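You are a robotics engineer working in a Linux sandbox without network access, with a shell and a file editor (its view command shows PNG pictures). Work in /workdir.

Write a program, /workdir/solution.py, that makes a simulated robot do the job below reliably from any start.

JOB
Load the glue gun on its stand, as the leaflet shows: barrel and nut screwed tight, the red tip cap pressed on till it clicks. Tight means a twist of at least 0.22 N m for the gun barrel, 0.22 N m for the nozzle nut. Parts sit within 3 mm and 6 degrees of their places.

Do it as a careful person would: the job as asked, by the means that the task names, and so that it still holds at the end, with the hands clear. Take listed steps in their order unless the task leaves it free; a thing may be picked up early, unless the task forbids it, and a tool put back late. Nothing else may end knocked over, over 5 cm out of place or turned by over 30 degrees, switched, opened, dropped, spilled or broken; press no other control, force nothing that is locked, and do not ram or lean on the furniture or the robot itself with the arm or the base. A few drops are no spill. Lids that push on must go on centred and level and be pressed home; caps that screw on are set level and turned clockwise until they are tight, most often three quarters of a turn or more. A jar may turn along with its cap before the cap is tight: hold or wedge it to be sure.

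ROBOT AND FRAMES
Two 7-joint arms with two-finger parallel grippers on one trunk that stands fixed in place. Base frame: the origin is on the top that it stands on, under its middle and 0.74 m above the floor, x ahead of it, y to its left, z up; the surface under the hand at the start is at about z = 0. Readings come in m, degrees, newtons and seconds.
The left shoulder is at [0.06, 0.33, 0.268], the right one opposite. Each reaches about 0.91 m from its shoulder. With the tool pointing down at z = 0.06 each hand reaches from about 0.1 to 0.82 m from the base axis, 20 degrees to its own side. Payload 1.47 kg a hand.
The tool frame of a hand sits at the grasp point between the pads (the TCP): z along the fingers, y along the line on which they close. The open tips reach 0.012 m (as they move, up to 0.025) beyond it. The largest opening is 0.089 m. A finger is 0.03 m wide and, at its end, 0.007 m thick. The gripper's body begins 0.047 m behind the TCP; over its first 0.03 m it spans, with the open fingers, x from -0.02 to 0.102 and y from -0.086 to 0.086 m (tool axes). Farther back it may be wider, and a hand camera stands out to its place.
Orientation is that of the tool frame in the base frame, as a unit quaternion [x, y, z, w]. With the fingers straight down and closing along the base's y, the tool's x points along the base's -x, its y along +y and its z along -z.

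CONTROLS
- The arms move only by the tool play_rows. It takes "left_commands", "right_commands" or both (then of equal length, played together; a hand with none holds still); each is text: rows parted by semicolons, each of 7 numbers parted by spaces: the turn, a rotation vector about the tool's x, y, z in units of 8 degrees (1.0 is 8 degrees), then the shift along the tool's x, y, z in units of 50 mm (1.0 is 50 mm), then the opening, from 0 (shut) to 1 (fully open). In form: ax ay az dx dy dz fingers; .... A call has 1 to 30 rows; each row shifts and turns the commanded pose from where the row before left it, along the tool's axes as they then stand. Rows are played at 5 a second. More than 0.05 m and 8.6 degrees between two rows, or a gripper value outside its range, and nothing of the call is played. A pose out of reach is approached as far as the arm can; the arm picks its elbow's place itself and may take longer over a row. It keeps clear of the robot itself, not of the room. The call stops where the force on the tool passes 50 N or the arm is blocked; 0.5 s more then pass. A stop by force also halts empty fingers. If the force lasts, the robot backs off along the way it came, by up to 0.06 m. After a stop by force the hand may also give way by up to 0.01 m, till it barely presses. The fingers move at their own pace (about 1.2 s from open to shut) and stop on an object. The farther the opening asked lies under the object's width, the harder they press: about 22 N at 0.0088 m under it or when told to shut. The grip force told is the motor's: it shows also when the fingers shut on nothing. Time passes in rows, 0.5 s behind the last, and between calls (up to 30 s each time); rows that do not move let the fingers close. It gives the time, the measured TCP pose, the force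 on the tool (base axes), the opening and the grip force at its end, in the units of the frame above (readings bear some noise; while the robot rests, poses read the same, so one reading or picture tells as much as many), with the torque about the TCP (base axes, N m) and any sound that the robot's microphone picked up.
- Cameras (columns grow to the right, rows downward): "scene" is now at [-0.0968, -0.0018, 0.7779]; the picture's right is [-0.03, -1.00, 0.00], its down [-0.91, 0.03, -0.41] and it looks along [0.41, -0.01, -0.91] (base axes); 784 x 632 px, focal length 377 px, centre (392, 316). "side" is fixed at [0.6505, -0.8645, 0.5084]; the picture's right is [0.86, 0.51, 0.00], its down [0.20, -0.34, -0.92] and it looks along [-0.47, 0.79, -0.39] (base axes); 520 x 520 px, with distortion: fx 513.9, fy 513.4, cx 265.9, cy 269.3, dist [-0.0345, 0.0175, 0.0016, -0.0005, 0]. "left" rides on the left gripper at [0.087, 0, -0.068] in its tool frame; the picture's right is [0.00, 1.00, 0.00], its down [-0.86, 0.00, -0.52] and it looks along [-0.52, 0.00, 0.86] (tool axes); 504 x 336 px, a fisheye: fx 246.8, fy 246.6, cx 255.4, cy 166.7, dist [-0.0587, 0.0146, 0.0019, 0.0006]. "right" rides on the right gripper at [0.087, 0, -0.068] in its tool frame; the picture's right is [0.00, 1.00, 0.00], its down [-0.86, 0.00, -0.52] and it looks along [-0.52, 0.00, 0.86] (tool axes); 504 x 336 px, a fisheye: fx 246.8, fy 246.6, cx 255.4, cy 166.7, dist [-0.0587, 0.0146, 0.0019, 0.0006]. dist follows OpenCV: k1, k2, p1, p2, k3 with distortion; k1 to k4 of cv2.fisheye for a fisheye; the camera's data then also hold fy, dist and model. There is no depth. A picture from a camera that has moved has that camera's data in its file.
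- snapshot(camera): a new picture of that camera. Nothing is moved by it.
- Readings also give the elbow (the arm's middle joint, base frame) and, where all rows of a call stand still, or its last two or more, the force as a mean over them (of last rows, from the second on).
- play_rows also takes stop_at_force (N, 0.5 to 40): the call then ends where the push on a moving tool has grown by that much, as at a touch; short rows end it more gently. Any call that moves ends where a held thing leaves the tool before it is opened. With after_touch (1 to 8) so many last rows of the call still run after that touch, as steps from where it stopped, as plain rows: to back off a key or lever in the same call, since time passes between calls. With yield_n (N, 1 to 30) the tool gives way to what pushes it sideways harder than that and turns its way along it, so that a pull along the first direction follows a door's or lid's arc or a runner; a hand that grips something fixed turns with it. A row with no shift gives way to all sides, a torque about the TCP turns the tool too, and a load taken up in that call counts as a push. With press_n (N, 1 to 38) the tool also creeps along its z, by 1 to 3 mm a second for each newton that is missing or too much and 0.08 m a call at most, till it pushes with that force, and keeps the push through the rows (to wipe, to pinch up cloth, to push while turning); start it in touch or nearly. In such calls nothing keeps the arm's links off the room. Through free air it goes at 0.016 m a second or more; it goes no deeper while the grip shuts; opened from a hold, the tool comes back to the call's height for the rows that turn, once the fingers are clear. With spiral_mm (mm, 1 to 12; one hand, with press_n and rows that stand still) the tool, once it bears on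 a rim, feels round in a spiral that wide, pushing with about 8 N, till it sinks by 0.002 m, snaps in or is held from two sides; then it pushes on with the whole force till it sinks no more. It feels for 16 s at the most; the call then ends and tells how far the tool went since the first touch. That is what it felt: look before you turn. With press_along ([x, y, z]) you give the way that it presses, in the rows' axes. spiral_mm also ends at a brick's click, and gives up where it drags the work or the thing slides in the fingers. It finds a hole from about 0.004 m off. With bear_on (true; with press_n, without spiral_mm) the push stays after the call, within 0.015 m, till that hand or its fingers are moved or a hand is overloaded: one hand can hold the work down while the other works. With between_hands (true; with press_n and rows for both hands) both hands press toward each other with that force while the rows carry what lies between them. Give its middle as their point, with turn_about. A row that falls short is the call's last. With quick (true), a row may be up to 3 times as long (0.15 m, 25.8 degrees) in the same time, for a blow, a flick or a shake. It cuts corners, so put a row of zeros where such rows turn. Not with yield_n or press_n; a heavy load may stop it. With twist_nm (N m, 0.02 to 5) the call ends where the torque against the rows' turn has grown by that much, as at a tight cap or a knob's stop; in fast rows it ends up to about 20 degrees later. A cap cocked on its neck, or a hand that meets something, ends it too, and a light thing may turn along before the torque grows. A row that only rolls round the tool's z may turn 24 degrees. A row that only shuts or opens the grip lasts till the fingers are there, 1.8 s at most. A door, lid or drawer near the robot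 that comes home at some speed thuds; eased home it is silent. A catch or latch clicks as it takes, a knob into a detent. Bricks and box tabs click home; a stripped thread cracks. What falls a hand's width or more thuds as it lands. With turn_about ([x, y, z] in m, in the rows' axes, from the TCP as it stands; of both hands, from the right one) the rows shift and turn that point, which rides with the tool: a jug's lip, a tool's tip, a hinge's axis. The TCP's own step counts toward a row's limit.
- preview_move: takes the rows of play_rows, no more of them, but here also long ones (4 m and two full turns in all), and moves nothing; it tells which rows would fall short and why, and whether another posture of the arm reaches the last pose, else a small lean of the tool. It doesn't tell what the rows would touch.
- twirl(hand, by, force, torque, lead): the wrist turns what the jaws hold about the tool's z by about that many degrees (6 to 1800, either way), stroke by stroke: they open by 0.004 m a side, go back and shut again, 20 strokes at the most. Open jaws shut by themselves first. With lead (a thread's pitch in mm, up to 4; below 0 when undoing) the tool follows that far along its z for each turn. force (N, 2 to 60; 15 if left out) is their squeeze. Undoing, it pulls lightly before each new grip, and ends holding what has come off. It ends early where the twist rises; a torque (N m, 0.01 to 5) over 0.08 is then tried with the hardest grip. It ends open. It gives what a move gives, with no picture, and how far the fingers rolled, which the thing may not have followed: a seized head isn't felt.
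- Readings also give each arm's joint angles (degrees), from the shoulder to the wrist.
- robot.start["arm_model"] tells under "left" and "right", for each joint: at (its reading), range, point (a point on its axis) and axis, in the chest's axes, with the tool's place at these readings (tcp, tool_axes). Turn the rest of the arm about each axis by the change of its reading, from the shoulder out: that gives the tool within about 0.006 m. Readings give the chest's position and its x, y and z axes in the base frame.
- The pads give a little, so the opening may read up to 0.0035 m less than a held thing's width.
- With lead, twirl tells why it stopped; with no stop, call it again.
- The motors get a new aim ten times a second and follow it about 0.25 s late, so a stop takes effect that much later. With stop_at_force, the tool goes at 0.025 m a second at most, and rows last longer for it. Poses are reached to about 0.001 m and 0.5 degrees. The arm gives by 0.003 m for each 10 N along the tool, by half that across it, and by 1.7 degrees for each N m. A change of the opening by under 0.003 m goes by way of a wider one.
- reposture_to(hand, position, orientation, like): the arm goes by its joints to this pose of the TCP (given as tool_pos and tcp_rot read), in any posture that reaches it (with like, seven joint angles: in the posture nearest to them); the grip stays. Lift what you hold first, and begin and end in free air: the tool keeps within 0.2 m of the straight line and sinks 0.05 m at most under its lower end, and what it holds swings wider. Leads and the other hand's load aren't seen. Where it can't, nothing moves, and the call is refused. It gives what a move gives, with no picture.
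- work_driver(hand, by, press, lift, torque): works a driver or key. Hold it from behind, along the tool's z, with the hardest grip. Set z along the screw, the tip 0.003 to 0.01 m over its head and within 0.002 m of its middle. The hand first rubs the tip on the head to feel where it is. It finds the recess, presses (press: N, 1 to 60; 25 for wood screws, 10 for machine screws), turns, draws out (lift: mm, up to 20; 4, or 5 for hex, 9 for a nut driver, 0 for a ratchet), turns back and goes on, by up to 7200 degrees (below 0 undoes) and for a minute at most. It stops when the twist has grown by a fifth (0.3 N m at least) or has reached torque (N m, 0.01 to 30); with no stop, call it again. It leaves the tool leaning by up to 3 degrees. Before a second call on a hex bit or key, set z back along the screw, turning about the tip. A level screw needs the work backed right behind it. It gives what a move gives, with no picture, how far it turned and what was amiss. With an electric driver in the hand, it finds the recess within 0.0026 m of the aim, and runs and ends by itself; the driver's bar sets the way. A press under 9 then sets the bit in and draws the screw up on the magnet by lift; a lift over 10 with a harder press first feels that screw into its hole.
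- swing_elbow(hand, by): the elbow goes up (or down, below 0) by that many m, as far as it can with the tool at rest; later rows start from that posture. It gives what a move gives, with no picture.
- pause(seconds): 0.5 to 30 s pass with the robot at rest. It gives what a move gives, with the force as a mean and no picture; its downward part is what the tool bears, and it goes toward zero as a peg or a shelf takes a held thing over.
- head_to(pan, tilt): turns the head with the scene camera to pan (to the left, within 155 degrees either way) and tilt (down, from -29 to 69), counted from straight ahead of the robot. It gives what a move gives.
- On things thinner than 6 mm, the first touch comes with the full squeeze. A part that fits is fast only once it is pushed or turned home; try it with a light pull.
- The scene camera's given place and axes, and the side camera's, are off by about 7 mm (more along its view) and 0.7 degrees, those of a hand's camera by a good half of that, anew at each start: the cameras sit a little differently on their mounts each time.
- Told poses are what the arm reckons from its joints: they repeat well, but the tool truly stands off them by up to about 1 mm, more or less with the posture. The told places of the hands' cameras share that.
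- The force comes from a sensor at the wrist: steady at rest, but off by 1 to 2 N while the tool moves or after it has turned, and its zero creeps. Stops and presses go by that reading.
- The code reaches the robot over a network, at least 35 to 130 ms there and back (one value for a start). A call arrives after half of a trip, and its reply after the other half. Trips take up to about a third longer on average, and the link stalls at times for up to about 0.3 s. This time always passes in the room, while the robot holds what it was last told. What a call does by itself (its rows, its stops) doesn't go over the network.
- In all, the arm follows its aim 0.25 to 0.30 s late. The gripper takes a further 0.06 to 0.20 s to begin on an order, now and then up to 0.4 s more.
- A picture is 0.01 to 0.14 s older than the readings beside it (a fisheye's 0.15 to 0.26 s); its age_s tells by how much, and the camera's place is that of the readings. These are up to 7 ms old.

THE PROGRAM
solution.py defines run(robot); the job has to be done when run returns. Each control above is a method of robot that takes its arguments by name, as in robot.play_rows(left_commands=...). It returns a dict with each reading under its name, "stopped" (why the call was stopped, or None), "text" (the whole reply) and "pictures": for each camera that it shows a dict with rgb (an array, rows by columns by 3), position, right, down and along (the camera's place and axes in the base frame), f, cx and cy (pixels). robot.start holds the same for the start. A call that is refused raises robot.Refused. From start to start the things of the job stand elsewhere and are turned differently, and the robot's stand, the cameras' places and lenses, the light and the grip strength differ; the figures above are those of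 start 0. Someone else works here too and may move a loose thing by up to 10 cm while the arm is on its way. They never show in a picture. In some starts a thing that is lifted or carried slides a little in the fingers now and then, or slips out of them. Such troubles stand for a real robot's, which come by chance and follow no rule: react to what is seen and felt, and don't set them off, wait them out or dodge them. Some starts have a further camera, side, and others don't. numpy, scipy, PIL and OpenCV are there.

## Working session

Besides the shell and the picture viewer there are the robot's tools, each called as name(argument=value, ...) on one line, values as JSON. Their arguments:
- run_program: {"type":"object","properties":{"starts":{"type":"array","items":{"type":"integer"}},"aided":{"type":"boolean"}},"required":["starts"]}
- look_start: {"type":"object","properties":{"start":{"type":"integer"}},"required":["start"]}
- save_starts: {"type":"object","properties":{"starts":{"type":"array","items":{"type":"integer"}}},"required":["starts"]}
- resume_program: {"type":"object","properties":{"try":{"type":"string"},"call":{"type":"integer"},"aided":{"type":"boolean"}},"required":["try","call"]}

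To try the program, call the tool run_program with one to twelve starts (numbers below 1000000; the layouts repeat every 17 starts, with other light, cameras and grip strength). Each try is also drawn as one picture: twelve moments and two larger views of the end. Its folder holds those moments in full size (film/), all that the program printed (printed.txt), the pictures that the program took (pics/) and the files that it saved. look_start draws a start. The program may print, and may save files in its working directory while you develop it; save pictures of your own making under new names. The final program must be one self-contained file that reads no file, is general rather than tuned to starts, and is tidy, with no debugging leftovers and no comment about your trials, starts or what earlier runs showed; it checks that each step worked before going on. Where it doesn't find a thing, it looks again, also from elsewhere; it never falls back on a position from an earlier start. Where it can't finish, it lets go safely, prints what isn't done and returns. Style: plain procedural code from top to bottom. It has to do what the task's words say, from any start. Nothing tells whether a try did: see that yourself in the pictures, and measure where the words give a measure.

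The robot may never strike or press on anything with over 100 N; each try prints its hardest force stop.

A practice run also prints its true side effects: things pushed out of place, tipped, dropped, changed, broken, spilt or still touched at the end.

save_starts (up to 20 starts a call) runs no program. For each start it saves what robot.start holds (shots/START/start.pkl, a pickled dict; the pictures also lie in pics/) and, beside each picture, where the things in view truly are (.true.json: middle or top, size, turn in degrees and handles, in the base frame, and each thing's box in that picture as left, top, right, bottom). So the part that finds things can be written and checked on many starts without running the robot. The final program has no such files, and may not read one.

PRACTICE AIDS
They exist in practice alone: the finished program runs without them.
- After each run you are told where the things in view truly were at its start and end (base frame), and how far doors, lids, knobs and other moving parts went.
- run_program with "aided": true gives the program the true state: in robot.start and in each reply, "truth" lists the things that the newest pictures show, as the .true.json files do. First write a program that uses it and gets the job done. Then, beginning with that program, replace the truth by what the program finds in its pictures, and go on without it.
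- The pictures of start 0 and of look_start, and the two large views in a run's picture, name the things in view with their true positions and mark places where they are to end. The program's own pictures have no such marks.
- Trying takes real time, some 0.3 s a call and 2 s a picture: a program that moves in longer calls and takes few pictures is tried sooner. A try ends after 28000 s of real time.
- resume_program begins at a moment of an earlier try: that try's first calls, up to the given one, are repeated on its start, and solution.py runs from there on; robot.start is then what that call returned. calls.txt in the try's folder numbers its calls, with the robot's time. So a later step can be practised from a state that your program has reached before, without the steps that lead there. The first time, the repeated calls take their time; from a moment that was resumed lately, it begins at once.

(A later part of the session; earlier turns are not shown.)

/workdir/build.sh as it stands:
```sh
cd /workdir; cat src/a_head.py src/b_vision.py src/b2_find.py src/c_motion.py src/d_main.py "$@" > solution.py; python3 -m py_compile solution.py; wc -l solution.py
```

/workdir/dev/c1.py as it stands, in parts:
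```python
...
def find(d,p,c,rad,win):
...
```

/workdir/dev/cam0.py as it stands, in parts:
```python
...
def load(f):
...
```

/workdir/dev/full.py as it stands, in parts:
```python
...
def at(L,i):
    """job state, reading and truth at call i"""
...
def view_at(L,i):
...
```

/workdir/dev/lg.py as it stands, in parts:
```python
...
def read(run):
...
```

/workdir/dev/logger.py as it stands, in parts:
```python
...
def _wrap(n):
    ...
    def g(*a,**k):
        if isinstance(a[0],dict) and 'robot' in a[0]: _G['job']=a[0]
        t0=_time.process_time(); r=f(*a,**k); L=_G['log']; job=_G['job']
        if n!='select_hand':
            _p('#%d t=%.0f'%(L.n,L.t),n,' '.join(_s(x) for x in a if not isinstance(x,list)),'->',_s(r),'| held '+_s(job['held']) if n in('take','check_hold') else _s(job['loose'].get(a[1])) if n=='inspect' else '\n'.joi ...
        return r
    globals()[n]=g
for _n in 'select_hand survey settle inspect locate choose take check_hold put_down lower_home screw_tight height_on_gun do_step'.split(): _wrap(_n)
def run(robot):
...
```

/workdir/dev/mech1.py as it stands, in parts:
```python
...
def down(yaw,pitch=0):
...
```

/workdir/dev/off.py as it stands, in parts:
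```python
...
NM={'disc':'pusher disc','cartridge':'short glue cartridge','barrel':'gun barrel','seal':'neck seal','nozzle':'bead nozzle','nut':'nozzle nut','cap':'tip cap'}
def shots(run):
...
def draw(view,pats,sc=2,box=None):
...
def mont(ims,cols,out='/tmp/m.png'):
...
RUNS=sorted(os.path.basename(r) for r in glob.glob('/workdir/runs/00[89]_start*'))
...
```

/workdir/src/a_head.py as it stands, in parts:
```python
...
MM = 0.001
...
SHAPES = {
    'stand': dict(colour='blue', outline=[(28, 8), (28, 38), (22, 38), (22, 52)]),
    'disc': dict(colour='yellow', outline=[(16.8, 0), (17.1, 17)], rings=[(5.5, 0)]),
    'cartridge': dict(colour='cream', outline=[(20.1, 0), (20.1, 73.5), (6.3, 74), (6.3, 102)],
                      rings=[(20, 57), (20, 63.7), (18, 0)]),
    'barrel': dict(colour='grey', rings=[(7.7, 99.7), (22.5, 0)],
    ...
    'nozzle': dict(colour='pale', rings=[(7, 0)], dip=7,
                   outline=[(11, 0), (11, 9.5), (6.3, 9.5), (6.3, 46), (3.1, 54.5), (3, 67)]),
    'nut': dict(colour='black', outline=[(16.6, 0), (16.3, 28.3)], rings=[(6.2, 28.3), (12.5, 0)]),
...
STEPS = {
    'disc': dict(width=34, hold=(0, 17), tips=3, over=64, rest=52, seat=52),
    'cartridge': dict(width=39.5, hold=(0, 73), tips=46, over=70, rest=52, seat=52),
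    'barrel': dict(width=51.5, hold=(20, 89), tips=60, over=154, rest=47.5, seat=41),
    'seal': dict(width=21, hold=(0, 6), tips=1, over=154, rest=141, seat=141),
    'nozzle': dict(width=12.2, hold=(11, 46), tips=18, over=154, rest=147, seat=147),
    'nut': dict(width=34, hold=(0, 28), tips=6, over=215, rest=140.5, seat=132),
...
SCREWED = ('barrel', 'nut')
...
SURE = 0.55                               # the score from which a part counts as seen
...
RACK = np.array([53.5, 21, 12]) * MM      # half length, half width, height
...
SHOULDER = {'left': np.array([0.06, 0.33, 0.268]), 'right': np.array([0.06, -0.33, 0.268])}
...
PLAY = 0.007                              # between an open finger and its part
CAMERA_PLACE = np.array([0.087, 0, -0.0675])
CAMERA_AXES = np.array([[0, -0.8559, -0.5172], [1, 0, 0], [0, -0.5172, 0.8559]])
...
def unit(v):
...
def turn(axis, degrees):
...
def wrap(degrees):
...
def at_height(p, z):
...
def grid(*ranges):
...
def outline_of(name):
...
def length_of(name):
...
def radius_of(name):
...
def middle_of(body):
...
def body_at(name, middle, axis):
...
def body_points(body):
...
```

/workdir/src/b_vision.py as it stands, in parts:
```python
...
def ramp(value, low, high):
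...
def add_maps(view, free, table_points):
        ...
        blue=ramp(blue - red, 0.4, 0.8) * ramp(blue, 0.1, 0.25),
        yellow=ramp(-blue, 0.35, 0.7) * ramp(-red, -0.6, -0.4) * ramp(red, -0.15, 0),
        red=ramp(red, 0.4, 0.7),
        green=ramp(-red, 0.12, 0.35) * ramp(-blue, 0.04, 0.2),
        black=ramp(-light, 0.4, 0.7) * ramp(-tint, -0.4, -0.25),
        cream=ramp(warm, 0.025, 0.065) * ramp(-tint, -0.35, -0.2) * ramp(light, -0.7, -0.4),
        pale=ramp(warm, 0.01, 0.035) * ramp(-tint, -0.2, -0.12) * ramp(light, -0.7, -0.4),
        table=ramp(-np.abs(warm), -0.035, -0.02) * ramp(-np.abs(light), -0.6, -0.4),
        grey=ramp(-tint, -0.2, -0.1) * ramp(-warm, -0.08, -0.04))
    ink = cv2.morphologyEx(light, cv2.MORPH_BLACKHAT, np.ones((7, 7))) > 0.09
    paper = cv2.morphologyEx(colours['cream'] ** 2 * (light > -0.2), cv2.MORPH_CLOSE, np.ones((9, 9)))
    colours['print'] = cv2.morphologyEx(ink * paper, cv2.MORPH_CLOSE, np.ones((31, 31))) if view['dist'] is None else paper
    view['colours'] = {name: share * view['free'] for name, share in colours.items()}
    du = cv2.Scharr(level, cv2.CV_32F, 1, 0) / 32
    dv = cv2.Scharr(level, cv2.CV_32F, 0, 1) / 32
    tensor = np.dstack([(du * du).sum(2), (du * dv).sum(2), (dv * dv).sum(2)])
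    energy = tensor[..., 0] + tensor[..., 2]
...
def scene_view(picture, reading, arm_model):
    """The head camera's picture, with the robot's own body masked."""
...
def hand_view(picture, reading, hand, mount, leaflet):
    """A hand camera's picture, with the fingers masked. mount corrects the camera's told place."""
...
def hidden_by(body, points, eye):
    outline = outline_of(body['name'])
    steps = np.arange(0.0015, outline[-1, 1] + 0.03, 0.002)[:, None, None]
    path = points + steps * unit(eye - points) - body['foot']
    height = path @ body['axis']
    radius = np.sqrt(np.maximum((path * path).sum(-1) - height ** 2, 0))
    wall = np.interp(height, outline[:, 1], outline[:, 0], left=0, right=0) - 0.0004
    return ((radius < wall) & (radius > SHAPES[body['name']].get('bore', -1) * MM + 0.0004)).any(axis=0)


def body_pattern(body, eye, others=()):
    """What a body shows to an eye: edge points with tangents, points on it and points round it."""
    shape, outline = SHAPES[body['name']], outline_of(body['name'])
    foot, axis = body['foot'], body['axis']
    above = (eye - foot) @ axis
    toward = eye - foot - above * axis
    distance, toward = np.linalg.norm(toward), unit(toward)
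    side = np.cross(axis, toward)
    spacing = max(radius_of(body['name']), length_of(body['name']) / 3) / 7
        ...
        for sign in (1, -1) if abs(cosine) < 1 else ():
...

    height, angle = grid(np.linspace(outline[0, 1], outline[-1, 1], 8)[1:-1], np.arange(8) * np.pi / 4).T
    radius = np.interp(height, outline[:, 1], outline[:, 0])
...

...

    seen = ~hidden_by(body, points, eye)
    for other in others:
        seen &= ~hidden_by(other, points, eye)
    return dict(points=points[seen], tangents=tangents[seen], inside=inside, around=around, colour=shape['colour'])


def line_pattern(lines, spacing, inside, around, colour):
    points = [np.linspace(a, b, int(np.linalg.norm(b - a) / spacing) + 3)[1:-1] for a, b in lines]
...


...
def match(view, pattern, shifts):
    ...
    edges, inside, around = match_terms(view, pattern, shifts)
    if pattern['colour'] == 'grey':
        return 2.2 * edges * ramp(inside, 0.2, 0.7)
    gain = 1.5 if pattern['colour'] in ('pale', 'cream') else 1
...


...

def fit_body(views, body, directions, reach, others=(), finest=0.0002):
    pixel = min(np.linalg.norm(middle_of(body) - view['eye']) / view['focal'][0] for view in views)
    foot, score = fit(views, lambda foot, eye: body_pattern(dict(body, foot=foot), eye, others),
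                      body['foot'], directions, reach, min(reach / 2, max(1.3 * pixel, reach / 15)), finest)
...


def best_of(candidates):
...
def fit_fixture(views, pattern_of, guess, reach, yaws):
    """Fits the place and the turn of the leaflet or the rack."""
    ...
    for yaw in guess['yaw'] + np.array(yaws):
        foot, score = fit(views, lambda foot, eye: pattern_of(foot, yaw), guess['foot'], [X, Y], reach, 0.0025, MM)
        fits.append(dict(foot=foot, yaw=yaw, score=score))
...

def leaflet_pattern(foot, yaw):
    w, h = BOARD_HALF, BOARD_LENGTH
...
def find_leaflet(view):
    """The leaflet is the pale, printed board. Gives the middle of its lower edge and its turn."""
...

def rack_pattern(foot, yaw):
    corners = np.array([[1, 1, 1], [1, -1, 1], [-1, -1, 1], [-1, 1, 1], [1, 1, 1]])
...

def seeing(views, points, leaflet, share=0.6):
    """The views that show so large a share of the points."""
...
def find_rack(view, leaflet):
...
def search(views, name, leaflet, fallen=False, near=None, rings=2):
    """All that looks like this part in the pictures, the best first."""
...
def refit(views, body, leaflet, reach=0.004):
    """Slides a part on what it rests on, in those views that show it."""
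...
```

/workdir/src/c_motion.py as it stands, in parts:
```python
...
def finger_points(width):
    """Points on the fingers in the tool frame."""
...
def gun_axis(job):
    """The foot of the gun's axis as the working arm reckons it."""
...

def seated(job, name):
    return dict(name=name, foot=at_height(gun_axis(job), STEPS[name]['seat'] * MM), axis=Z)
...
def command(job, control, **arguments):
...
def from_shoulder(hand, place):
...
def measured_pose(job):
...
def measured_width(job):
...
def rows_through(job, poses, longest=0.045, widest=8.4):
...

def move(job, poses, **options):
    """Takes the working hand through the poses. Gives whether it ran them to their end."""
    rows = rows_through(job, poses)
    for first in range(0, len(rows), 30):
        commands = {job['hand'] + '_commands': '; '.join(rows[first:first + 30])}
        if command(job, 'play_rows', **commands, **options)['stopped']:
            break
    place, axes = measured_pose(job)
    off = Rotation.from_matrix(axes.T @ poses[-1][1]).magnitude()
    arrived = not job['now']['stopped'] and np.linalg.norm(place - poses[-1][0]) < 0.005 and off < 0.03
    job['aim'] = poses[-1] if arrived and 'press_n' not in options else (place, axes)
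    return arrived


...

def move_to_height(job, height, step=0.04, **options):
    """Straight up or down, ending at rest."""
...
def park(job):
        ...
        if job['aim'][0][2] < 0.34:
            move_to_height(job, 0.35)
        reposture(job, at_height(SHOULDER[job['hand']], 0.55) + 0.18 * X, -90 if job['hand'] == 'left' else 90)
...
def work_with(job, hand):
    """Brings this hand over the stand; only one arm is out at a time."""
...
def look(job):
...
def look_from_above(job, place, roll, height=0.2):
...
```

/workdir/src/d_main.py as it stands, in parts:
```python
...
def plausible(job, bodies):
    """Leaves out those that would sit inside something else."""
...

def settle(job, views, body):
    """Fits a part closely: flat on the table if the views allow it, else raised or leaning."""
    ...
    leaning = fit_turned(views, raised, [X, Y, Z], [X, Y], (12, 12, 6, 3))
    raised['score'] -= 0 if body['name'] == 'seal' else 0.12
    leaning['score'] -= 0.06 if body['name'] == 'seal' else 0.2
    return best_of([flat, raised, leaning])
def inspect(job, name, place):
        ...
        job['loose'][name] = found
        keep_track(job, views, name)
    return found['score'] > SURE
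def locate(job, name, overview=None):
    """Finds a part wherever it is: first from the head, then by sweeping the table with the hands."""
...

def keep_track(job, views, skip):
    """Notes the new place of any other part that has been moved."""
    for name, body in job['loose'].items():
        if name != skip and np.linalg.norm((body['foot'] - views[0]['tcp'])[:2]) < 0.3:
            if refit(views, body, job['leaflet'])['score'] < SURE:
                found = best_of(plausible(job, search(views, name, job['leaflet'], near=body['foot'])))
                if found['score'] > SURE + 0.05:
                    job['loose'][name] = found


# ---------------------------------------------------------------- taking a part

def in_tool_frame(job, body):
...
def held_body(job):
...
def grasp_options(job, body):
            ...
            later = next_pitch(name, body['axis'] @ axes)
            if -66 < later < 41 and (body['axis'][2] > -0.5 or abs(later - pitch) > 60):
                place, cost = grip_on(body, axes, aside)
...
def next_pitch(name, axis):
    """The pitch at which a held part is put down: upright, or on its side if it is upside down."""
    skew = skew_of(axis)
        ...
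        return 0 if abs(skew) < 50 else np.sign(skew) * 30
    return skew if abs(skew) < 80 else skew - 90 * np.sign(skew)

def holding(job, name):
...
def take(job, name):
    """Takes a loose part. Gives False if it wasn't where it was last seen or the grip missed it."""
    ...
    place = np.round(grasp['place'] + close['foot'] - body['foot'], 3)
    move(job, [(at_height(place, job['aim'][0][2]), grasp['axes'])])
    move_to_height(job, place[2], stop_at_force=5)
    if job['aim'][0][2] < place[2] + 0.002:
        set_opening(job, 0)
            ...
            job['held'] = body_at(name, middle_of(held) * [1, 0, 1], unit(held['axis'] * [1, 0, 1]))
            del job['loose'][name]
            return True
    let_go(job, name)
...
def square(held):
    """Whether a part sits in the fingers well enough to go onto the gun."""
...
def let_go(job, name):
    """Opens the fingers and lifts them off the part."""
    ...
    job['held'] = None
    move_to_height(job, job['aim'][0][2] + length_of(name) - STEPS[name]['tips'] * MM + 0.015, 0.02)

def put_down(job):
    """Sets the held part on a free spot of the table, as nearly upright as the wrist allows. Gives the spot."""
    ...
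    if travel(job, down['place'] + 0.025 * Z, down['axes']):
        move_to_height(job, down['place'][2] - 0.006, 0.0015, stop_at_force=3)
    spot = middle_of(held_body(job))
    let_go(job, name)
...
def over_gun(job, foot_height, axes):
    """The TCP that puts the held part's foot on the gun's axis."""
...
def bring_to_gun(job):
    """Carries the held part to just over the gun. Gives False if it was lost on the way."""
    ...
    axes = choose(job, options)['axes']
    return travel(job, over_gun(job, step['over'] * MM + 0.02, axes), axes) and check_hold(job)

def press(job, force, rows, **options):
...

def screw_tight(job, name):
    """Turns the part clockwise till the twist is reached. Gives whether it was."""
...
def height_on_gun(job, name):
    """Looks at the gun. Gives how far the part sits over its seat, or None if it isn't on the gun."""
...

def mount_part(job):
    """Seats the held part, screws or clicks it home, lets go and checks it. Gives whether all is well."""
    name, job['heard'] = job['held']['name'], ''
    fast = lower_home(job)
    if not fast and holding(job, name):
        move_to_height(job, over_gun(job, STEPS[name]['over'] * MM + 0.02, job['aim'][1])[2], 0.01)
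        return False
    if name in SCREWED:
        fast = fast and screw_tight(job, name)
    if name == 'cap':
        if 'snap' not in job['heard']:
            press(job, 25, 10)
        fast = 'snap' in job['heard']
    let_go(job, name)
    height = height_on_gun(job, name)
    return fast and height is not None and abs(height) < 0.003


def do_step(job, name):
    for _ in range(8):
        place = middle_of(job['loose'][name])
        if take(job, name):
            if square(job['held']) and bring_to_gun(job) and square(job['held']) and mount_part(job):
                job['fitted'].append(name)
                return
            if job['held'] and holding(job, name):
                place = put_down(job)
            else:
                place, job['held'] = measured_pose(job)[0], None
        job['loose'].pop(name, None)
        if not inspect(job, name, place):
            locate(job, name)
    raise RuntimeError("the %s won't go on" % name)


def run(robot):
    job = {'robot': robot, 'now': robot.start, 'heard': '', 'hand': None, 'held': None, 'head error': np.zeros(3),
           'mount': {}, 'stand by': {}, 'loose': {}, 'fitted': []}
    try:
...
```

View /tmp/m.png

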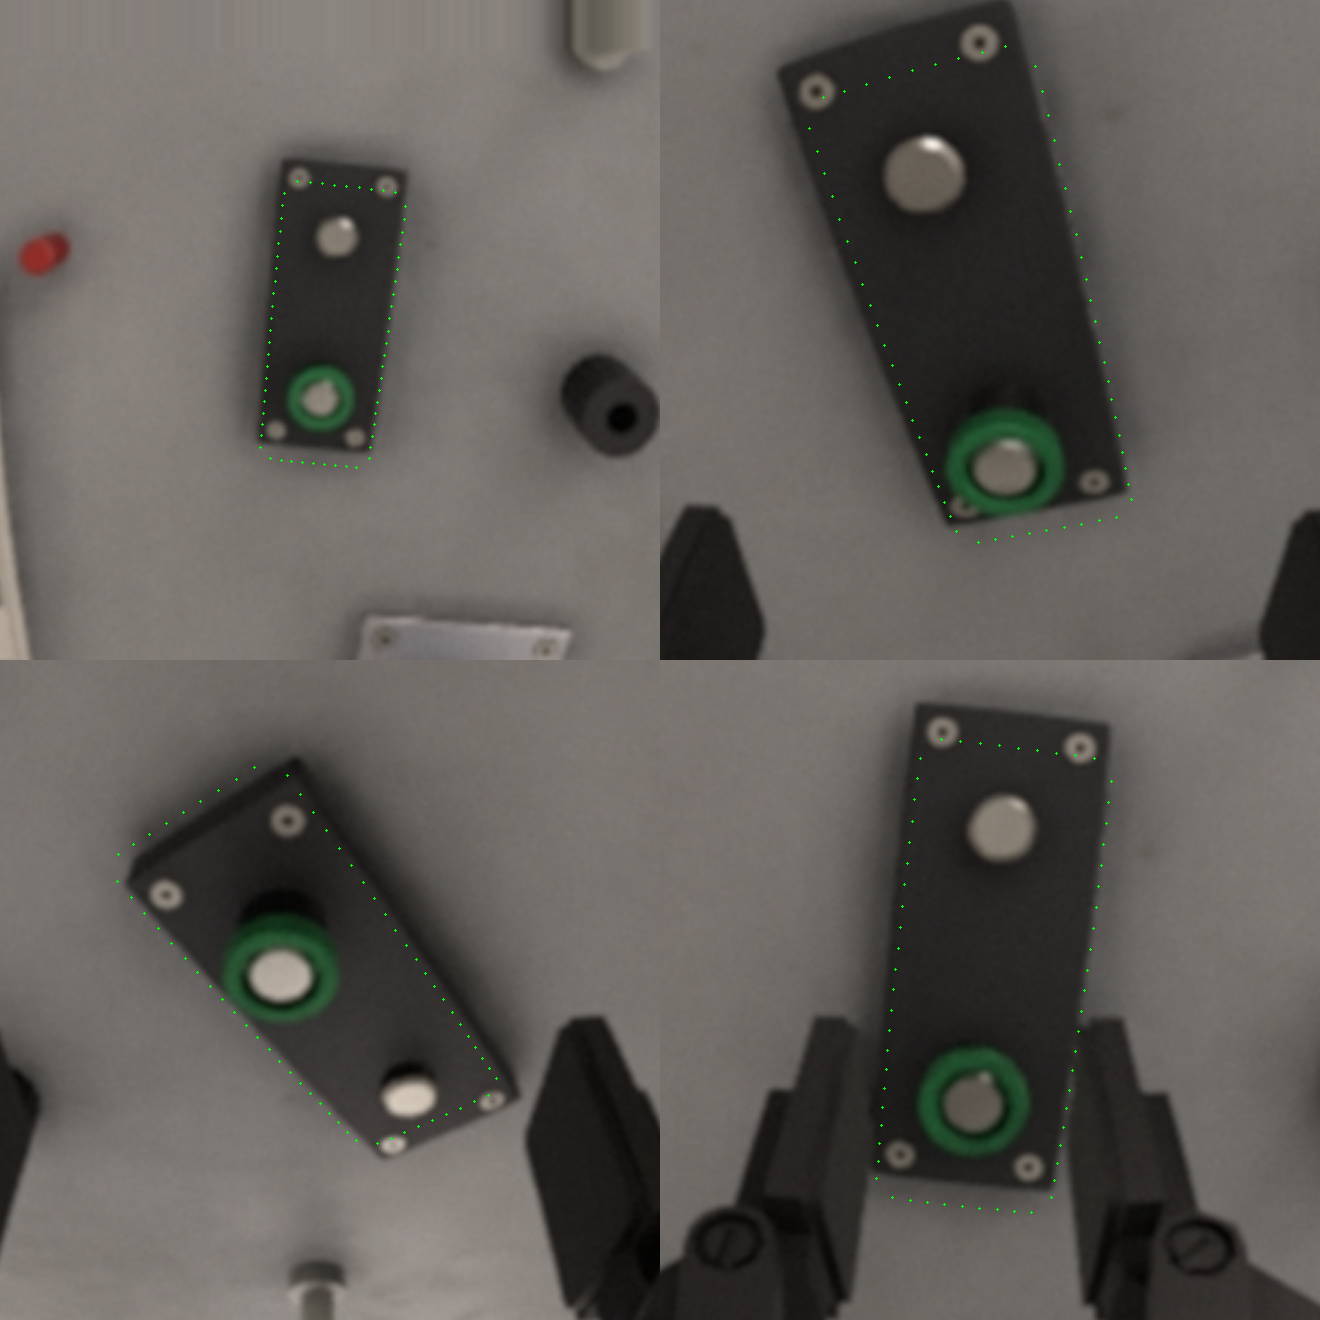

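```bash
cd /workdir && cp -r src src_old2 && python3 - <<'EOF'
import re
p='src/b_vision.py'; s=open(p).read()
old=s[s.index("def body_pattern"):s.index("    height, angle = grid(np.linspace(outline")]
new='''def body_edges(body, eye, toward, side):
    """Points and tangents of a body's rims and of its outline as an eye sees it."""
    shape, outline = SHAPES[body['name']], outline_of(body['name'])
    foot, axis = body['foot'], body['axis']
    spacing = max(radius_of(body['name']), length_of(body['name']) / 3) / 7

    def circle(radius, height):
        angle = np.linspace(0, 2 * np.pi, 2 * int(np.pi * radius / spacing) + 2, endpoint=False)[:, None]
        return (foot + height * axis + radius * (np.cos(angle) * toward + np.sin(angle) * side),
                np.cos(angle) * side - np.sin(angle) * toward)

    if 'bore' in shape:
        tube = (outline[0, 0] - shape['bore'] * MM) / 2
        core, tangents = circle(outline[0, 0] - tube, outline[-1, 1] / 2)
        out = tube * unit(np.cross(tangents, core - eye))
        return np.vstack([core + out, core - out]), np.vstack([tangents, tangents])
    pieces = [circle(radius, height) for radius, height in [*outline, *np.array(shape.get('rings', [])) * MM]]
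    above, distance = (eye - foot) @ axis, (eye - foot) @ toward + 1e-9
    for (r0, h0), (r1, h1) in zip(outline, outline[1:]):
        cosine = (r0 + (r1 - r0) * (above - h0) / (h1 - h0)) / distance if h1 > h0 else 1
        for sign in (1, -1) if abs(cosine) < 1 else ():
            out = cosine * toward + sign * np.sqrt(1 - cosine ** 2) * side
            a, b = foot + h0 * axis + r0 * out, foot + h1 * axis + r1 * out
            line = np.linspace(a, b, int((h1 - h0) / spacing) + 3)[1:-1]
            pieces.append((line, np.tile(unit(b - a), (len(line), 1))))
    points, tangents = (np.vstack(part) for part in zip(*pieces))
    seen = ~hidden_by(body, points, eye)
    return points[seen], tangents[seen]


def body_pattern(body, eye):
    """What a body shows to an eye: edge points with tangents, points on it and points round it."""
    shape, outline = SHAPES[body['name']], outline_of(body['name'])
    foot, axis = body['foot'], body['axis']
    side = unit(np.cross(axis, eye - foot))
    toward = np.cross(side, axis)
    points, tangents = body_edges(body, eye, toward, side)

'''
s=s.replace(old,new)
old=s[s.index("\n    seen = ~hidden_by(body, points, eye)\n    for other"):s.index("def line_pattern")]
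s=s.replace(old,"    return dict(points=points, tangents=tangents, inside=inside, around=around, colour=body.get('colour', shape['colour']))\n\n\n")
s=s.replace("    return ((radius < wall) & (radius > SHAPES[body['name']].get('bore', -1) * MM + 0.0004)).any(axis=0)","    return (radius < wall).any(axis=0)")
s=s.replace("reach, others=(), finest=0.0002","reach, finest=0.0002").replace("foot=foot), eye, others)","foot=foot), eye)")
s=s.replace("lambda foot, eye: pattern_of(foot, yaw)","lambda foot, eye: pattern_of(foot, yaw, eye)")
s=s.replace("def leaflet_pattern(foot, yaw):","def leaflet_pattern(foot, yaw, eye=None):")
old=s[s.index("def rack_pattern"):s.index("def seeing")]
new='''def rack_pattern(foot, yaw, eye):
    """The rack is black all over, so a side that faces the eye shows only its lower edge."""
    corners = np.array([[1, 1, 1], [1, -1, 1], [-1, -1, 1], [-1, 1, 1]])
    sides = np.stack([corners, np.roll(corners, -1, axis=0)], axis=1).astype(float)
    outward = sides.mean(axis=1) * (X + Y)
    sides[(outward * ((eye - foot) @ turn(Z, yaw) - outward * RACK)).sum(axis=1) > 0, :, 2] = 0
    rim = np.linspace(sides[:, 0], sides[:, 1], 7)[1:-1].reshape(-1, 3)
    sides, inside, around = (foot + (points * (RACK + margin * (X + Y))) @ turn(Z, yaw).T
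                             for points, margin in ((sides, 0), (rim, -0.004), (rim, 0.009)))
    return line_pattern(sides, 0.005, inside, around, 'black')


'''
s=s.replace(old,new)
s=s.replace("""    if pattern['colour'] == 'grey':
""","""    if pattern['colour'] in ('grey', 'any'):
""")
s=s.replace("        grey=ramp(-tint, -0.2, -0.1) * ramp(-warm, -0.08, -0.04))","        grey=ramp(-tint, -0.2, -0.1) * ramp(-warm, -0.08, -0.04),\n        any=np.ones_like(light))")
open(p,'w').write(s)
EOF
cat > /tmp/a.py <<'EOF'
exec(open('/workdir/dev/full.py').read())
L=read(10)
V={i:view_at(L,i) for i,(n,k,r) in enumerate(L[:215]) if n=='snapshot' and i>28}
def sets(name):
    out=[]
    for i,v in V.items():
        job,T=at(L,i); t=T[NM[name]]; c=np.array(t['centre'])
        if np.linalg.norm(c-v['tcp'])<0.1: out.append((i,v,c))
    return out
S=sets('seal'); print([s[0] for s in S])
for ro in (10.4,10.7,11,11.3):
  for ri in (5.6,6,6.3,6.6):
    SHAPES['seal'].update(outline=[(ro,0),(ro,6)],bore=ri)
    F=[fit_body([v],body_at('seal',c,Z),[X,Y],0.003) for i,v,c in S]
    print(ro,ri,'%.3f'%np.mean([f['score'] for f in F]), np.mean([(middle_of(f)-c)@v['tool_axes'] for f,(i,v,c) in zip(F,S)],0)*1000)
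EOF
OMP_NUM_THREADS=1 python3 /tmp/a.py
```

```text
[129, 131, 134, 151, 153, 156, 162, 176, 178, 181, 187, 192, 211]
10.4 5.6 0.818 [-0.38 -0.06 -0.09]
10.4 6 0.856 [-0.37 -0.03 -0.07]
10.4 6.3 0.877 [-0.43  0.01 -0.07]
10.4 6.6 0.891 [-0.69 -0.07 -0.09]
10.7 5.6 0.851 [-0.15 -0.02 -0.08]
10.7 6 0.906 [-0.29 -0.   -0.07]
10.7 6.3 0.933 [-0.37 -0.   -0.07]
10.7 6.6 0.935 [-0.47 -0.09 -0.08]
11 5.6 0.884 [-0.24 -0.03 -0.08]
11 6 0.955 [-0.34  0.02 -0.07]
11 6.3 0.990 [-0.39  0.04 -0.06]
11 6.6 0.995 [-0.38 -0.01 -0.05]
11.3 5.6 0.896 [-0.43 -0.05 -0.06]
11.3 6 0.976 [-0.46 -0.04 -0.06]
11.3 6.3 1.016 [-0.45  0.01 -0.06]
11.3 6.6 1.029 [-0.48 -0.05 -0.05]
```

```bash
cd /workdir && sed -i "s/    'seal': dict(colour='green'.*/    'seal': dict(colour='green', outline=[(11.2, 0), (11.2, 6)], bore=6.5),/" src/a_head.py && cat > /tmp/a.py <<'EOF'
exec(open('/workdir/dev/full.py').read())
L=read(10)
V={i:view_at(L,i) for i,(n,k,r) in enumerate(L[:215]) if n=='snapshot' and i>28}
def sets(name):
    out=[]
    for i,v in V.items():
        job,T=at(L,i); t=T[NM[name]]; c=np.array(t['centre'])
        if np.linalg.norm(c-v['tcp'])<0.1 and (name not in job['fitted']): out.append((i,v,c,t['size'][2]))
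    return out
def opt(name,mk,x,colour):
    S=sets(name); print(name,[s[0] for s in S])
    def sc(x):
        SHAPES[name].update(mk(x))
        F=[fit_body([v],dict(name=name,foot=c-Z*h/2,axis=Z,colour=colour),[X,Y],0.002) for i,v,c,h in S]
        return np.mean([f['score'] for f in F]),F
    x=np.array(x,float); b=sc(x)[0]; print(b)
    for st in (1,.5,.25):
        for j in range(len(x)):
            for d in (st,-st):
                while True:
                    y=x.copy(); y[j]+=d; s=sc(y)[0]
                    if s>b+1e-4: x,b=y,s
                    else: break
    b,F=sc(x); print(x,b,[((f['foot']+Z*h/2-c)@v['tool_axes']*1000).round(1) for f,(i,v,c,h) in zip(F,S)])
    return [draw(dict(v,rgb=np.clip(v['rgb']*1.5,0,255)),[body_pattern(f,v['eye'])],3,(c,75)) for f,(i,v,c,h) in zip(F,S)][-3:]
ims=opt('cartridge',lambda x:dict(outline=[(x[0],0),(x[0],x[1]),(x[2],x[3]),(x[4],x[5])],rings=[(x[0],x[6]),(x[0],x[7])]),[20,75,6.3,76,6.3,101,57,64],'any')
ims+=opt('disc',lambda x:dict(outline=[(x[0],0),(x[1],x[2])]),[16.8,17.1,17],'any')
ims+=opt('nozzle',lambda x:dict(outline=[(x[0], 0), (x[0], x[1]), (x[2], x[1]), (x[2], x[3]), (x[4], x[5]), (x[4], x[6])]),[11,9.5,6.3,46,3.1,54.5,67],'any')
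ims+=opt('barrel',lambda x:dict(outline=[(x[0], 0), (x[0], x[1]), (x[2], x[1]), (x[2], x[3]), (x[4], x[3]), (x[4], x[5])],rings=[(x[6],x[5])]),[27.2,19.5,26,89.7,12,99.7,7.7],'any')[-1:]
mont(ims,3)
EOF
OMP_NUM_THREADS=1 python3 /tmp/a.py
```

```text
cartridge [87, 93, 98]
0.9902869429577938
[ 20.5   73.     7.3   74.     6.05 102.25  58.75  65.  ] 1.1979288558463148 [array([-0.6, -0.4,  0. ]), array([-0.9,  0.2,  0. ]), array([-1.2, -0.1, -0. ])]
disc [34, 49, 55, 70, 76, 81]
1.4818343234041569
[17.05 16.35 17.  ] 1.5751243846996452 [array([-0.4, -0.1,  0. ]), array([-0.4, -0.5,  0. ]), array([-0.5, -0. ,  0. ]), array([-0.9, -1. ,  0. ]), array([-1. , -0.5,  0. ]), array([ 0.2, -0. , -0. ])]
nozzle [205, 211]
0.8855215526906555
[11.25  9.25  6.3  42.    3.1  53.5  65.  ] 0.9829040043007341 [array([-0.6,  0.5, -0. ]), array([-1.6, -0.5,  0. ])]
barrel [111, 117, 124]
0.9124719984435564
[27.2  20.25 26.   89.7  12.   99.7   6.95] 0.9462022342575769 [array([-0.7,  1.3, -0. ]), array([-1.6, -0.4, -0. ]), array([-0.1, -0.3, -0. ])]
```

View /tmp/m.png

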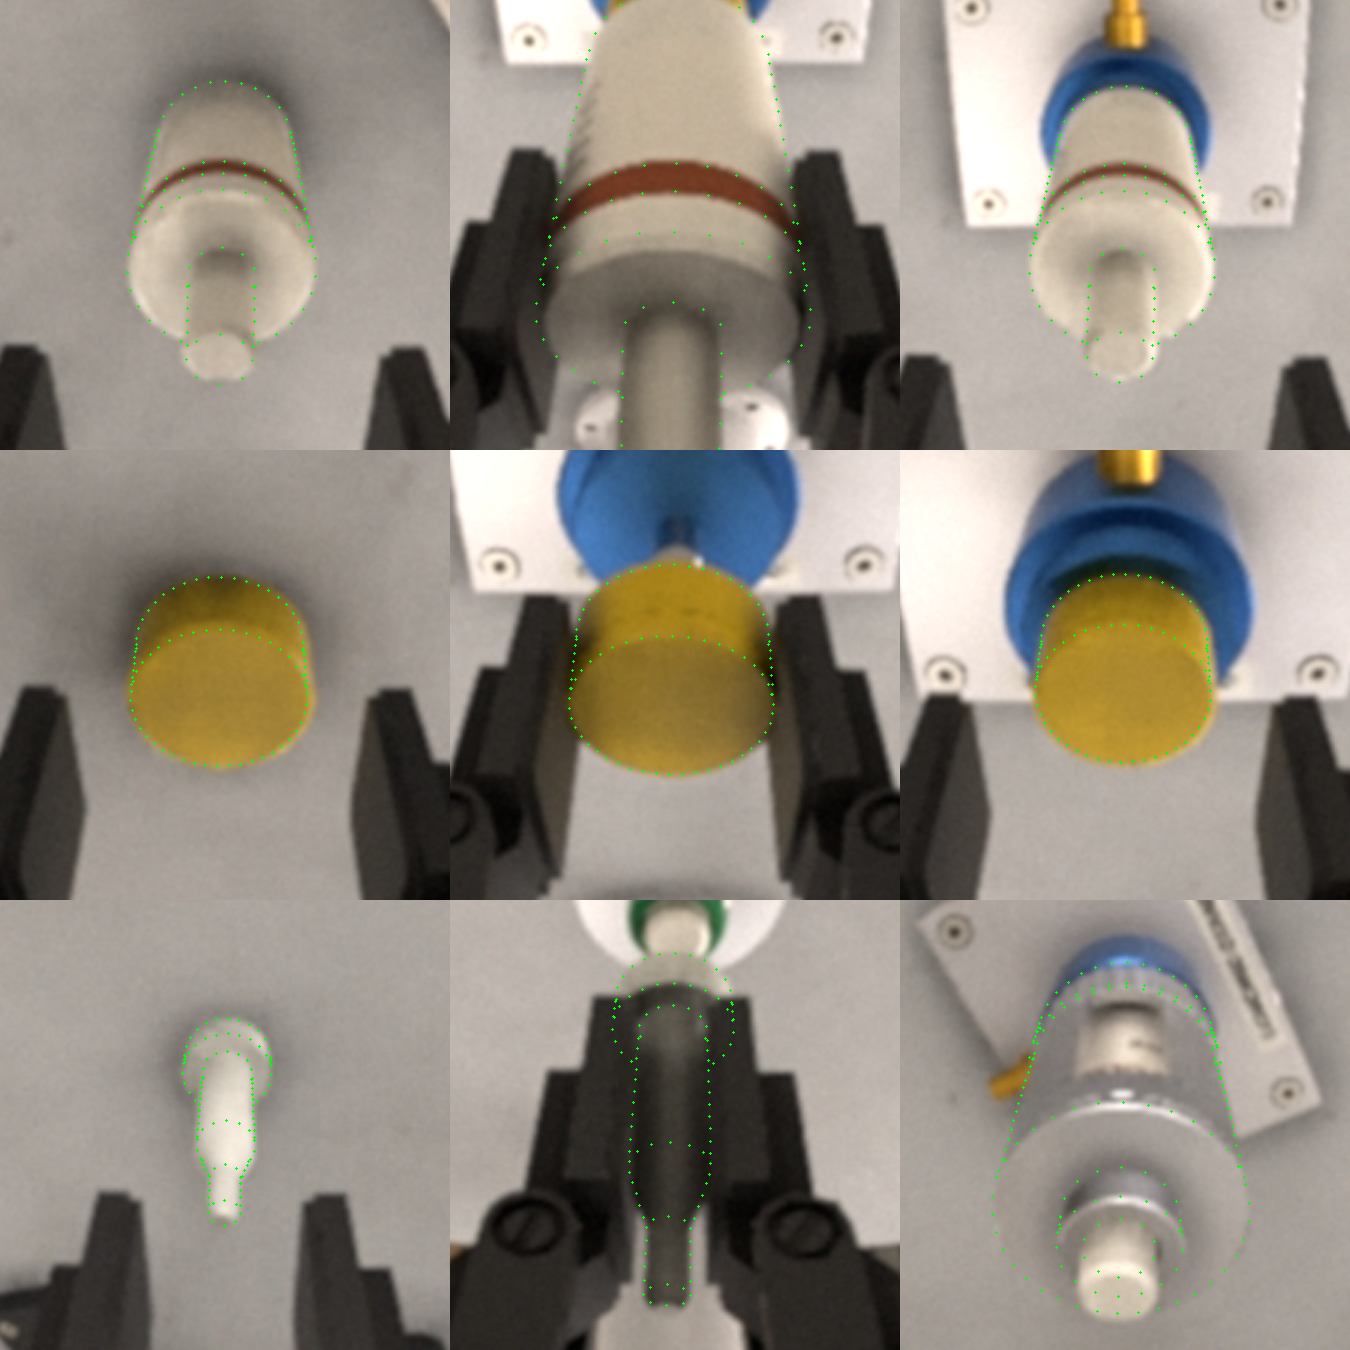

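```bash
cd /workdir && python3 - <<'EOF'
def sub(s,a,b):
    assert s.count(a)==1,(s.count(a),a)
    return s.replace(a,b)
def fn(s,name,new):
    i=s.index('def %s('%name); j=s.find('\n\n\n',i)
    return s[:i]+new.strip('\n')+(s[j:] if j>0 else '\n')
p='src/a_head.py'; s=open(p).read()
s=sub(s,"""outline=[(20.1, 0), (20.1, 73.5), (6.3, 74), (6.3, 102)],
                      rings=[(20, 57), (20, 63.7), (18, 0)]),""","""outline=[(20.1, 0), (19.9, 74), (6.4, 74), (6.2, 102)],
                      rings=[(20, 57.7), (20, 64.2), (18, 0)]),""")
s=sub(s,"(6.3, 46), (3.1, 54.5), (3, 67)","(6.3, 44.5), (3.1, 54.5), (3, 66.5)")
s=sub(s,"hold=(11, 46)","hold=(11, 44)")
open(p,'w').write(s)

p='src/c_motion.py'; s=open(p).read()
s=fn(s,'move','''
def move(job, poses, **options):
    """Takes the working hand through the poses. Gives whether it ran them to their end."""
    rows = rows_through(job, poses)
    for first in range(0, len(rows), 30):
        commands = {job['hand'] + '_commands': '; '.join(rows[first:first + 30])}
        if command(job, 'play_rows', **commands, **options)['stopped']:
            break
    place, axes = measured_pose(job)
    off = Rotation.from_matrix(axes.T @ poses[-1][1]).magnitude()
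    job['aim'] = np.round(place, 3), axes if off > 0.008 or job['now']['stopped'] else poses[-1][1]
    return not job['now']['stopped'] and np.linalg.norm(place - poses[-1][0]) < 0.008 and off < 0.03
''')
s=fn(s,'move_to_height','''
def move_straight(job, place, step=0.04, **options):
    """Goes to a place in rows no longer than step, and comes to rest."""
    start, axes = job['aim']
    places = np.linspace(start, place, int(np.linalg.norm(place - start) / step) + 2)[1:]
    return move(job, [(spot, axes) for spot in [*places, place]], **options)


def lift(job, by, step=0.04, **options):
    return move_straight(job, job['aim'][0] + by * Z, step, **options)
''')
s=sub(s,"            move_to_height(job, 0.35)","            lift(job, 0.35 - job['aim'][0][2])")
open(p,'w').write(s)

p='src/d_main.py'; s=open(p).read()
s=sub(s,"raised['score'] -= 0 if body['name'] == 'seal' else 0.12","raised['score'] -= 0.06 if body['name'] == 'seal' else 0.12")
s=sub(s,"leaning['score'] -= 0.06 if","leaning['score'] -= 0.1 if")
s=fn(s,'inspect','''
def search_gun(job, views, name):
    """The best match for a part anywhere on its way down the gun."""
    half = (STEPS[name]['over'] - STEPS[name]['seat']) * MM / 2
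    guess = dict(seated(job, name), foot=seated(job, name)['foot'] + half * Z)
    return fit_body(views, fit_body(views, guess, [Z], half), [X, Y, Z], 0.005)


def inspect(job, name, place):
    """Looks at a place from two sides. Notes the part and gives True if it is anywhere near."""
    if not job['hand'] or from_shoulder(job['hand'], place) > 0.68:
        work_with(job, min(SHOULDER, key=lambda hand: from_shoulder(hand, place)))
    views = [look_from_above(job, place, roll, 0.16) for roll in (-70, 70)]
    found = best_of(plausible(job, search(views, name, job['leaflet'], near=place)))
    if name != 'seal':
        near, tiles = (middle_of(found), 0) if found['score'] > 0.75 else (place, 2)
        found = best_of([found] + plausible(job, search(views, name, job['leaflet'], True, near, tiles)))
    if name == job['step'] and from_gun(job, place) < 0.05:
        found = best_of([found, search_gun(job, views, name)])
    if found['score'] > 0.25:
        found = settle(job, views, found)
    if found['score'] > SURE:
        job['loose'][name] = found
        keep_track(job, views, name)
    return found['score'] > SURE
''')
s=s.replace("def settle(job, views, body)","def settle(views, body)").replace("settle(job, ","settle(")
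s=fn(s,'keep_track','''
def keep_track(job, views, skip):
    """Notes the new place of any other part near the hand that has been moved."""
    for name, body in job['loose'].items():
        near = np.linalg.norm((body['foot'] - views[0]['tcp'])[:2]) < 0.2
        if name != skip and near and seeing(views, body_points(body), job['leaflet'], 0.9):
            still_there = refit(views, body, job['leaflet'])['score']
            if still_there < SURE:
                found = best_of(plausible(job, search(views, name, job['leaflet'], near=body['foot'])))
                if found['score'] > max(SURE + 0.15, still_there + 0.3):
                    job['loose'][name] = found
''')
s=sub(s,"            if -66 < later < 41 and (body['axis'][2] > -0.5 or abs(later - pitch) > 60):",
"""            turned_over = body['axis'][2] < -0.5 and abs(later - pitch) > 60
            if PITCHES[0] < later < PITCHES[1] and (later == skew or turned_over or name == 'seal'):""")
s=sub(s,"    return skew if abs(skew) < 80 else skew - 90 * np.sign(skew)","    return skew if PITCHES[0] < skew < PITCHES[1] else skew - 90 * np.sign(skew)")
s=sub(s,"upright, or on its side if it is upside down.","upright if the wrist allows it, else on its side.")
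s=sub(s,"""    move(job, [(at_height(place, job['aim'][0][2]), grasp['axes'])])
    move_to_height(job, place[2], stop_at_force=5)
""","""    move(job, [(at_height(place, job['aim'][0][2]), grasp['axes'])] * 2)
    move_straight(job, place, stop_at_force=5)
""")
s=sub(s,"""            del job['loose'][name]
""","""            job['held']['score'] = fit_in_fingers(job, [look(job)])['score']
            del job['loose'][name]
""")
s=fn(s,'check_hold','''
def fit_in_fingers(job, views):
    """Matches the held part where it was gripped; in the fingers' shadow only its edges count."""
    return fit_body(views, dict(held_body(job), colour='any'), measured_pose(job)[1].T[:2], 0.001)


def check_hold(job):
    """Looks how the part sits in the fingers now. Gives False if they have lost their hold."""
    if not holding(job, job['held']['name']):
        return False
    views = [look(job)]
    steady = fit_in_fingers(job, views)
    if steady['score'] < 0.75 * job['held']['score']:
        across, closing, along = measured_pose(job)[1].T
        slid = fit_body(views, steady, [along], 0.012)
        if slid['score'] > steady['score'] + 0.15:
            held = in_tool_frame(job, slid)
            job['held'].update(foot=held['foot'] * [1, 0, 1], axis=held['axis'], score=held['score'])
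    return True
''')
s=sub(s,"    move_to_height(job, job['aim'][0][2] + length_of(name) - STEPS[name]['tips'] * MM + 0.015, 0.02)","    lift(job, length_of(name) - STEPS[name]['tips'] * MM + 0.015, 0.02)")
s=sub(s,"""        move_to_height(job, down['place'][2] - 0.006, 0.0015, stop_at_force=3)
""","""        tips = (finger_points(measured_width(job)) @ down['axes'].T)[:, 2].min()
        move_straight(job, at_height(down['place'], -tips - 0.003), 0.0015, stop_at_force=3)
""")
s=sub(s,"step['over'] * MM + 0.02, axes), axes) and check_hold(job)","step['over'] * MM + 0.025, axes), axes) and check_hold(job)")
s=fn(s,'lower_home','''
def is_down(job):
    name = job['held']['name']
    return held_body(job)['foot'][2] < STEPS[name]['rest'] * MM + 0.002 or (name == 'cap' and 'snap' in job['heard'])


def lower_home(job):
    """Lowers the held part till it bears, feeling for the way in if it catches. Gives whether it is down."""
    name, axes = job['held']['name'], job['aim'][1]
    over, rest = STEPS[name]['over'] * MM, STEPS[name]['rest'] * MM
    entry = over_gun(job, min(over + 0.004, held_body(job)['foot'][2]), axes)
    if move(job, [(at_height(entry, job['aim'][0][2]), axes), (entry, axes)], stop_at_force=4):
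        move_straight(job, over_gun(job, rest - 0.003, axes), 0.002 if over - rest < 0.03 else 0.004, stop_at_force=8)
    if name == 'nozzle' and holding(job, name):
        press(job, 20, 10)
    for options in (dict(), dict(spiral_mm=4)):
        if holding(job, name) and not is_down(job):
            press(job, 15, 10, **options)
    return holding(job, name) and is_down(job)
''')
s=fn(s,'mount_part','''
def mount_part(job):
    """Seats the held part, screws or clicks it home, lets go and checks it. Gives whether all is well."""
    name = job['held']['name']
    fast = lower_home(job)
    if not fast and holding(job, name):
        if move_straight(job, over_gun(job, STEPS[name]['over'] * MM + 0.025, job['aim'][1]), stop_at_force=20):
            return False
    if fast and name in SCREWED:
        fast = screw_tight(job)
    if fast and name == 'cap':
        if 'snap' not in job['heard']:
            press(job, 25, 10)
        fast = 'snap' in job['heard']
    let_go(job, name)
    height = height_on_gun(job, name)
    return fast and height is not None and abs(height) < 0.003
''')
s=s.replace("def screw_tight(job, name)","def screw_tight(job)")
s=fn(s,'do_step','''
def do_step(job, name):
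    """Takes the part and mounts it. One that sits badly in the fingers is put down and taken anew."""
    job['step'], job['heard'] = name, ''
    for _ in range(10):
        place = middle_of(job['loose'][name])
        if take(job, name):
            on_gun = from_gun(job, held_body(job)['foot']) < 0.003
            if square(job['held']) and (on_gun or bring_to_gun(job)) and square(job['held']) and mount_part(job):
                job['fitted'].append(name)
                return
            if job['held'] and measured_width(job) > 0.003:
                place = put_down(job)
            else:
                place, job['held'] = measured_pose(job)[0], None
        job['loose'].pop(name, None)
        if not inspect(job, name, place):
            locate(job, name)
    raise RuntimeError("the %s won't go on" % name)
''')
s=sub(s,"'hand': None, 'held': None,","'hand': None, 'held': None, 'step': None,")
open(p,'w').write(s)
p='src/c_motion.py'; s=open(p).read()
s=sub(s,"def seated(job, name):",'''def from_gun(job, place):
    return np.linalg.norm((place - gun_axis(job))[:2])


def seated(job, name):''')
open(p,'w').write(s)
p='src/a_head.py'; s=open(p).read()
s=sub(s,"CAMERA_PLACE =","PITCHES = (-66, 41)                       # between these the hand and its camera clear the table\nCAMERA_PLACE =")
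open(p,'w').write(s)
open('dev/ed.py','w').write('''
class F:
    def __init__(s,p): s.p='/workdir/src/'+p+'.py'; s.s=open(s.p).read()
    def sub(s,a,b):
        assert s.s.count(a)==1,(s.s.count(a),a)
        s.s=s.s.replace(a,b); open(s.p,'w').write(s.s)
    def fn(s,name,new):
        i=s.s.index('def %s('%name); j=s.s.find('\\n\\n\\n',i)
        s.s=s.s[:i]+new.strip('\\n')+(s.s[j:] if j>0 else '\\n'); open(s.p,'w').write(s.s)
A,B,B2,C,D=(F(p) for p in('a_head','b_vision','b2_find','c_motion','d_main'))
''')
EOF
grep -n move_to_height src/*.py; sh build.sh dev/logger.py
cat > /tmp/a.py <<'EOF'
exec(open('/workdir/dev/off.py').read())
for run in RUNS[int(sys.argv[1])::2]:
    st,S=shots(run); T=S[-1]['T']; t=T['leaflet']; M,G=pickle.load(open(f'/workdir/runs/{run}/cal.pkl','rb'))
    v=scene_view(S[0]['pic'],S[0]['now'],st['arm_model']); L=find_leaflet(v); R=find_rack(v,L); s=best_of(search([v],'stand',L))
    g=G['right']; g=g['foot'] if isinstance(g,dict) else at_height(g,0)
    e=g-s['foot']
    V=[hand_view(q['pic'],q['now'],q['cam'],M[q['cam']],L) for q in S[1:11]]
    L2=fit_fixture(V,leaflet_pattern,dict(L,foot=L['foot']+e),0.02,np.arange(-2,2.1,.5)); R2=fit_fixture(V,rack_pattern,dict(R,foot=R['foot']+e),0.02,np.arange(-4,4.1,1))
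    A=turn(Z,t['yaw']); sl=np.array(T['neck seal']['centre'])
    print(run[4:],'leaf',(L2['foot']-t['centre'])@A[:,:2]*1000,'%.1f %.2f'%(L2['yaw']-t['yaw'],L2['score']),'rack %.2f %.2f yaw %.0f'%(R['score'],R2['score'],wrap(2*(R2['yaw']-t['yaw']))/2),'shift',(R2['foot']-R['foot']-e)[:2]*1000,'seal',(sl-R2['foot'])@turn(Z,R2['yaw'])*1000,flush=True)
EOF
export OMP_NUM_THREADS=1; python3 /tmp/a.py 0 & python3 /tmp/a.py 1; wait
```

```text
1277 solution.py
start0 leaf [  2.63 -94.11] 0.5 0.07 rack 0.96 0.67 yaw 6 shift [-5.   2.5] seal [-9.87 -0.06 21.  ]
start14 leaf [ -0.02 -93.8 ] 0.0 0.22 rack 1.03 0.63 yaw 1 shift [-0.83  0.  ] seal [-8.12 -3.68 15.  ]
start16 leaf [  1.72 -94.58] 0.0 0.20 rack 0.82 0.68 yaw 0 shift [ 0.83 -0.83] seal [-28.06  -0.25  27.  ]
start8 leaf [  2.45 -91.81] 0.5 0.11 rack 1.03 0.72 yaw -3 shift [ 0.83 -1.67] seal [ 9.13 -8.97 15.  ]
start1 leaf [ -1.62 -92.36] 0.0 0.17 rack 0.95 0.61 yaw 2 shift [ 1.67 -1.67] seal [-27.45  -0.62  27.  ]
start10 leaf [ -0.64 -93.28] -0.5 0.13 rack 0.98 0.56 yaw -3 shift [ 0.83 -0.83] seal [-26.99   0.44  27.  ]
start11 leaf [  0.55 -93.57] 0.0 0.16 rack 1.01 0.62 yaw 0 shift [0.   0.83] seal [10.29 -7.55 15.  ]
start12 leaf [  1.32 -92.75] -0.5 0.20 rack 0.97 0.77 yaw -2 shift [1.67 1.67] seal [-27.78  -0.57  27.  ]
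start13 leaf [ -5.38 -97.4 ] -2.5 0.17 rack 0.85 0.70 yaw 0 shift [-0.83  0.  ] seal [-26.45  -1.6   27.  ]
start2 leaf [  0.   -93.98] 0.0 0.15 rack 0.92 0.61 yaw -2 shift [ 0.   -4.17] seal [ 8.26 -3.9  15.  ]
start3 leaf [ -1.97 -95.34] 0.0 0.16 rack 0.88 0.59 yaw 0 shift [ 4.17 -3.33] seal [-27.02   0.58  27.  ]
start32 leaf [ -0.19 -94.47] 0.0 0.18 rack 0.97 0.61 yaw 0 shift [ 0.83 -0.83] seal [23.88 -1.11 19.  ]
start4 leaf [ -0.03 -92.93] 0.0 0.11 rack 0.99 0.61 yaw 2 shift [-4.17 -0.83] seal [-27.23  -0.3   27.  ]
start5 leaf [ -0.48 -93.9 ] 0.0 0.20 rack 0.80 0.71 yaw 3 shift [ 4.17 -0.83] seal [-28.27  -0.42  27.  ]
start6 leaf [  2.16 -96.3 ] 1.5 0.12 rack 0.82 0.72 yaw -1 shift [0.83 0.83] seal [-27.67  -0.92  27.  ]
start9 leaf [  2.13 -93.69] 0.0 0.15 rack 1.04 0.70 yaw 2 shift [-5.    1.67] seal [28.6  -0.46 15.  ]
```

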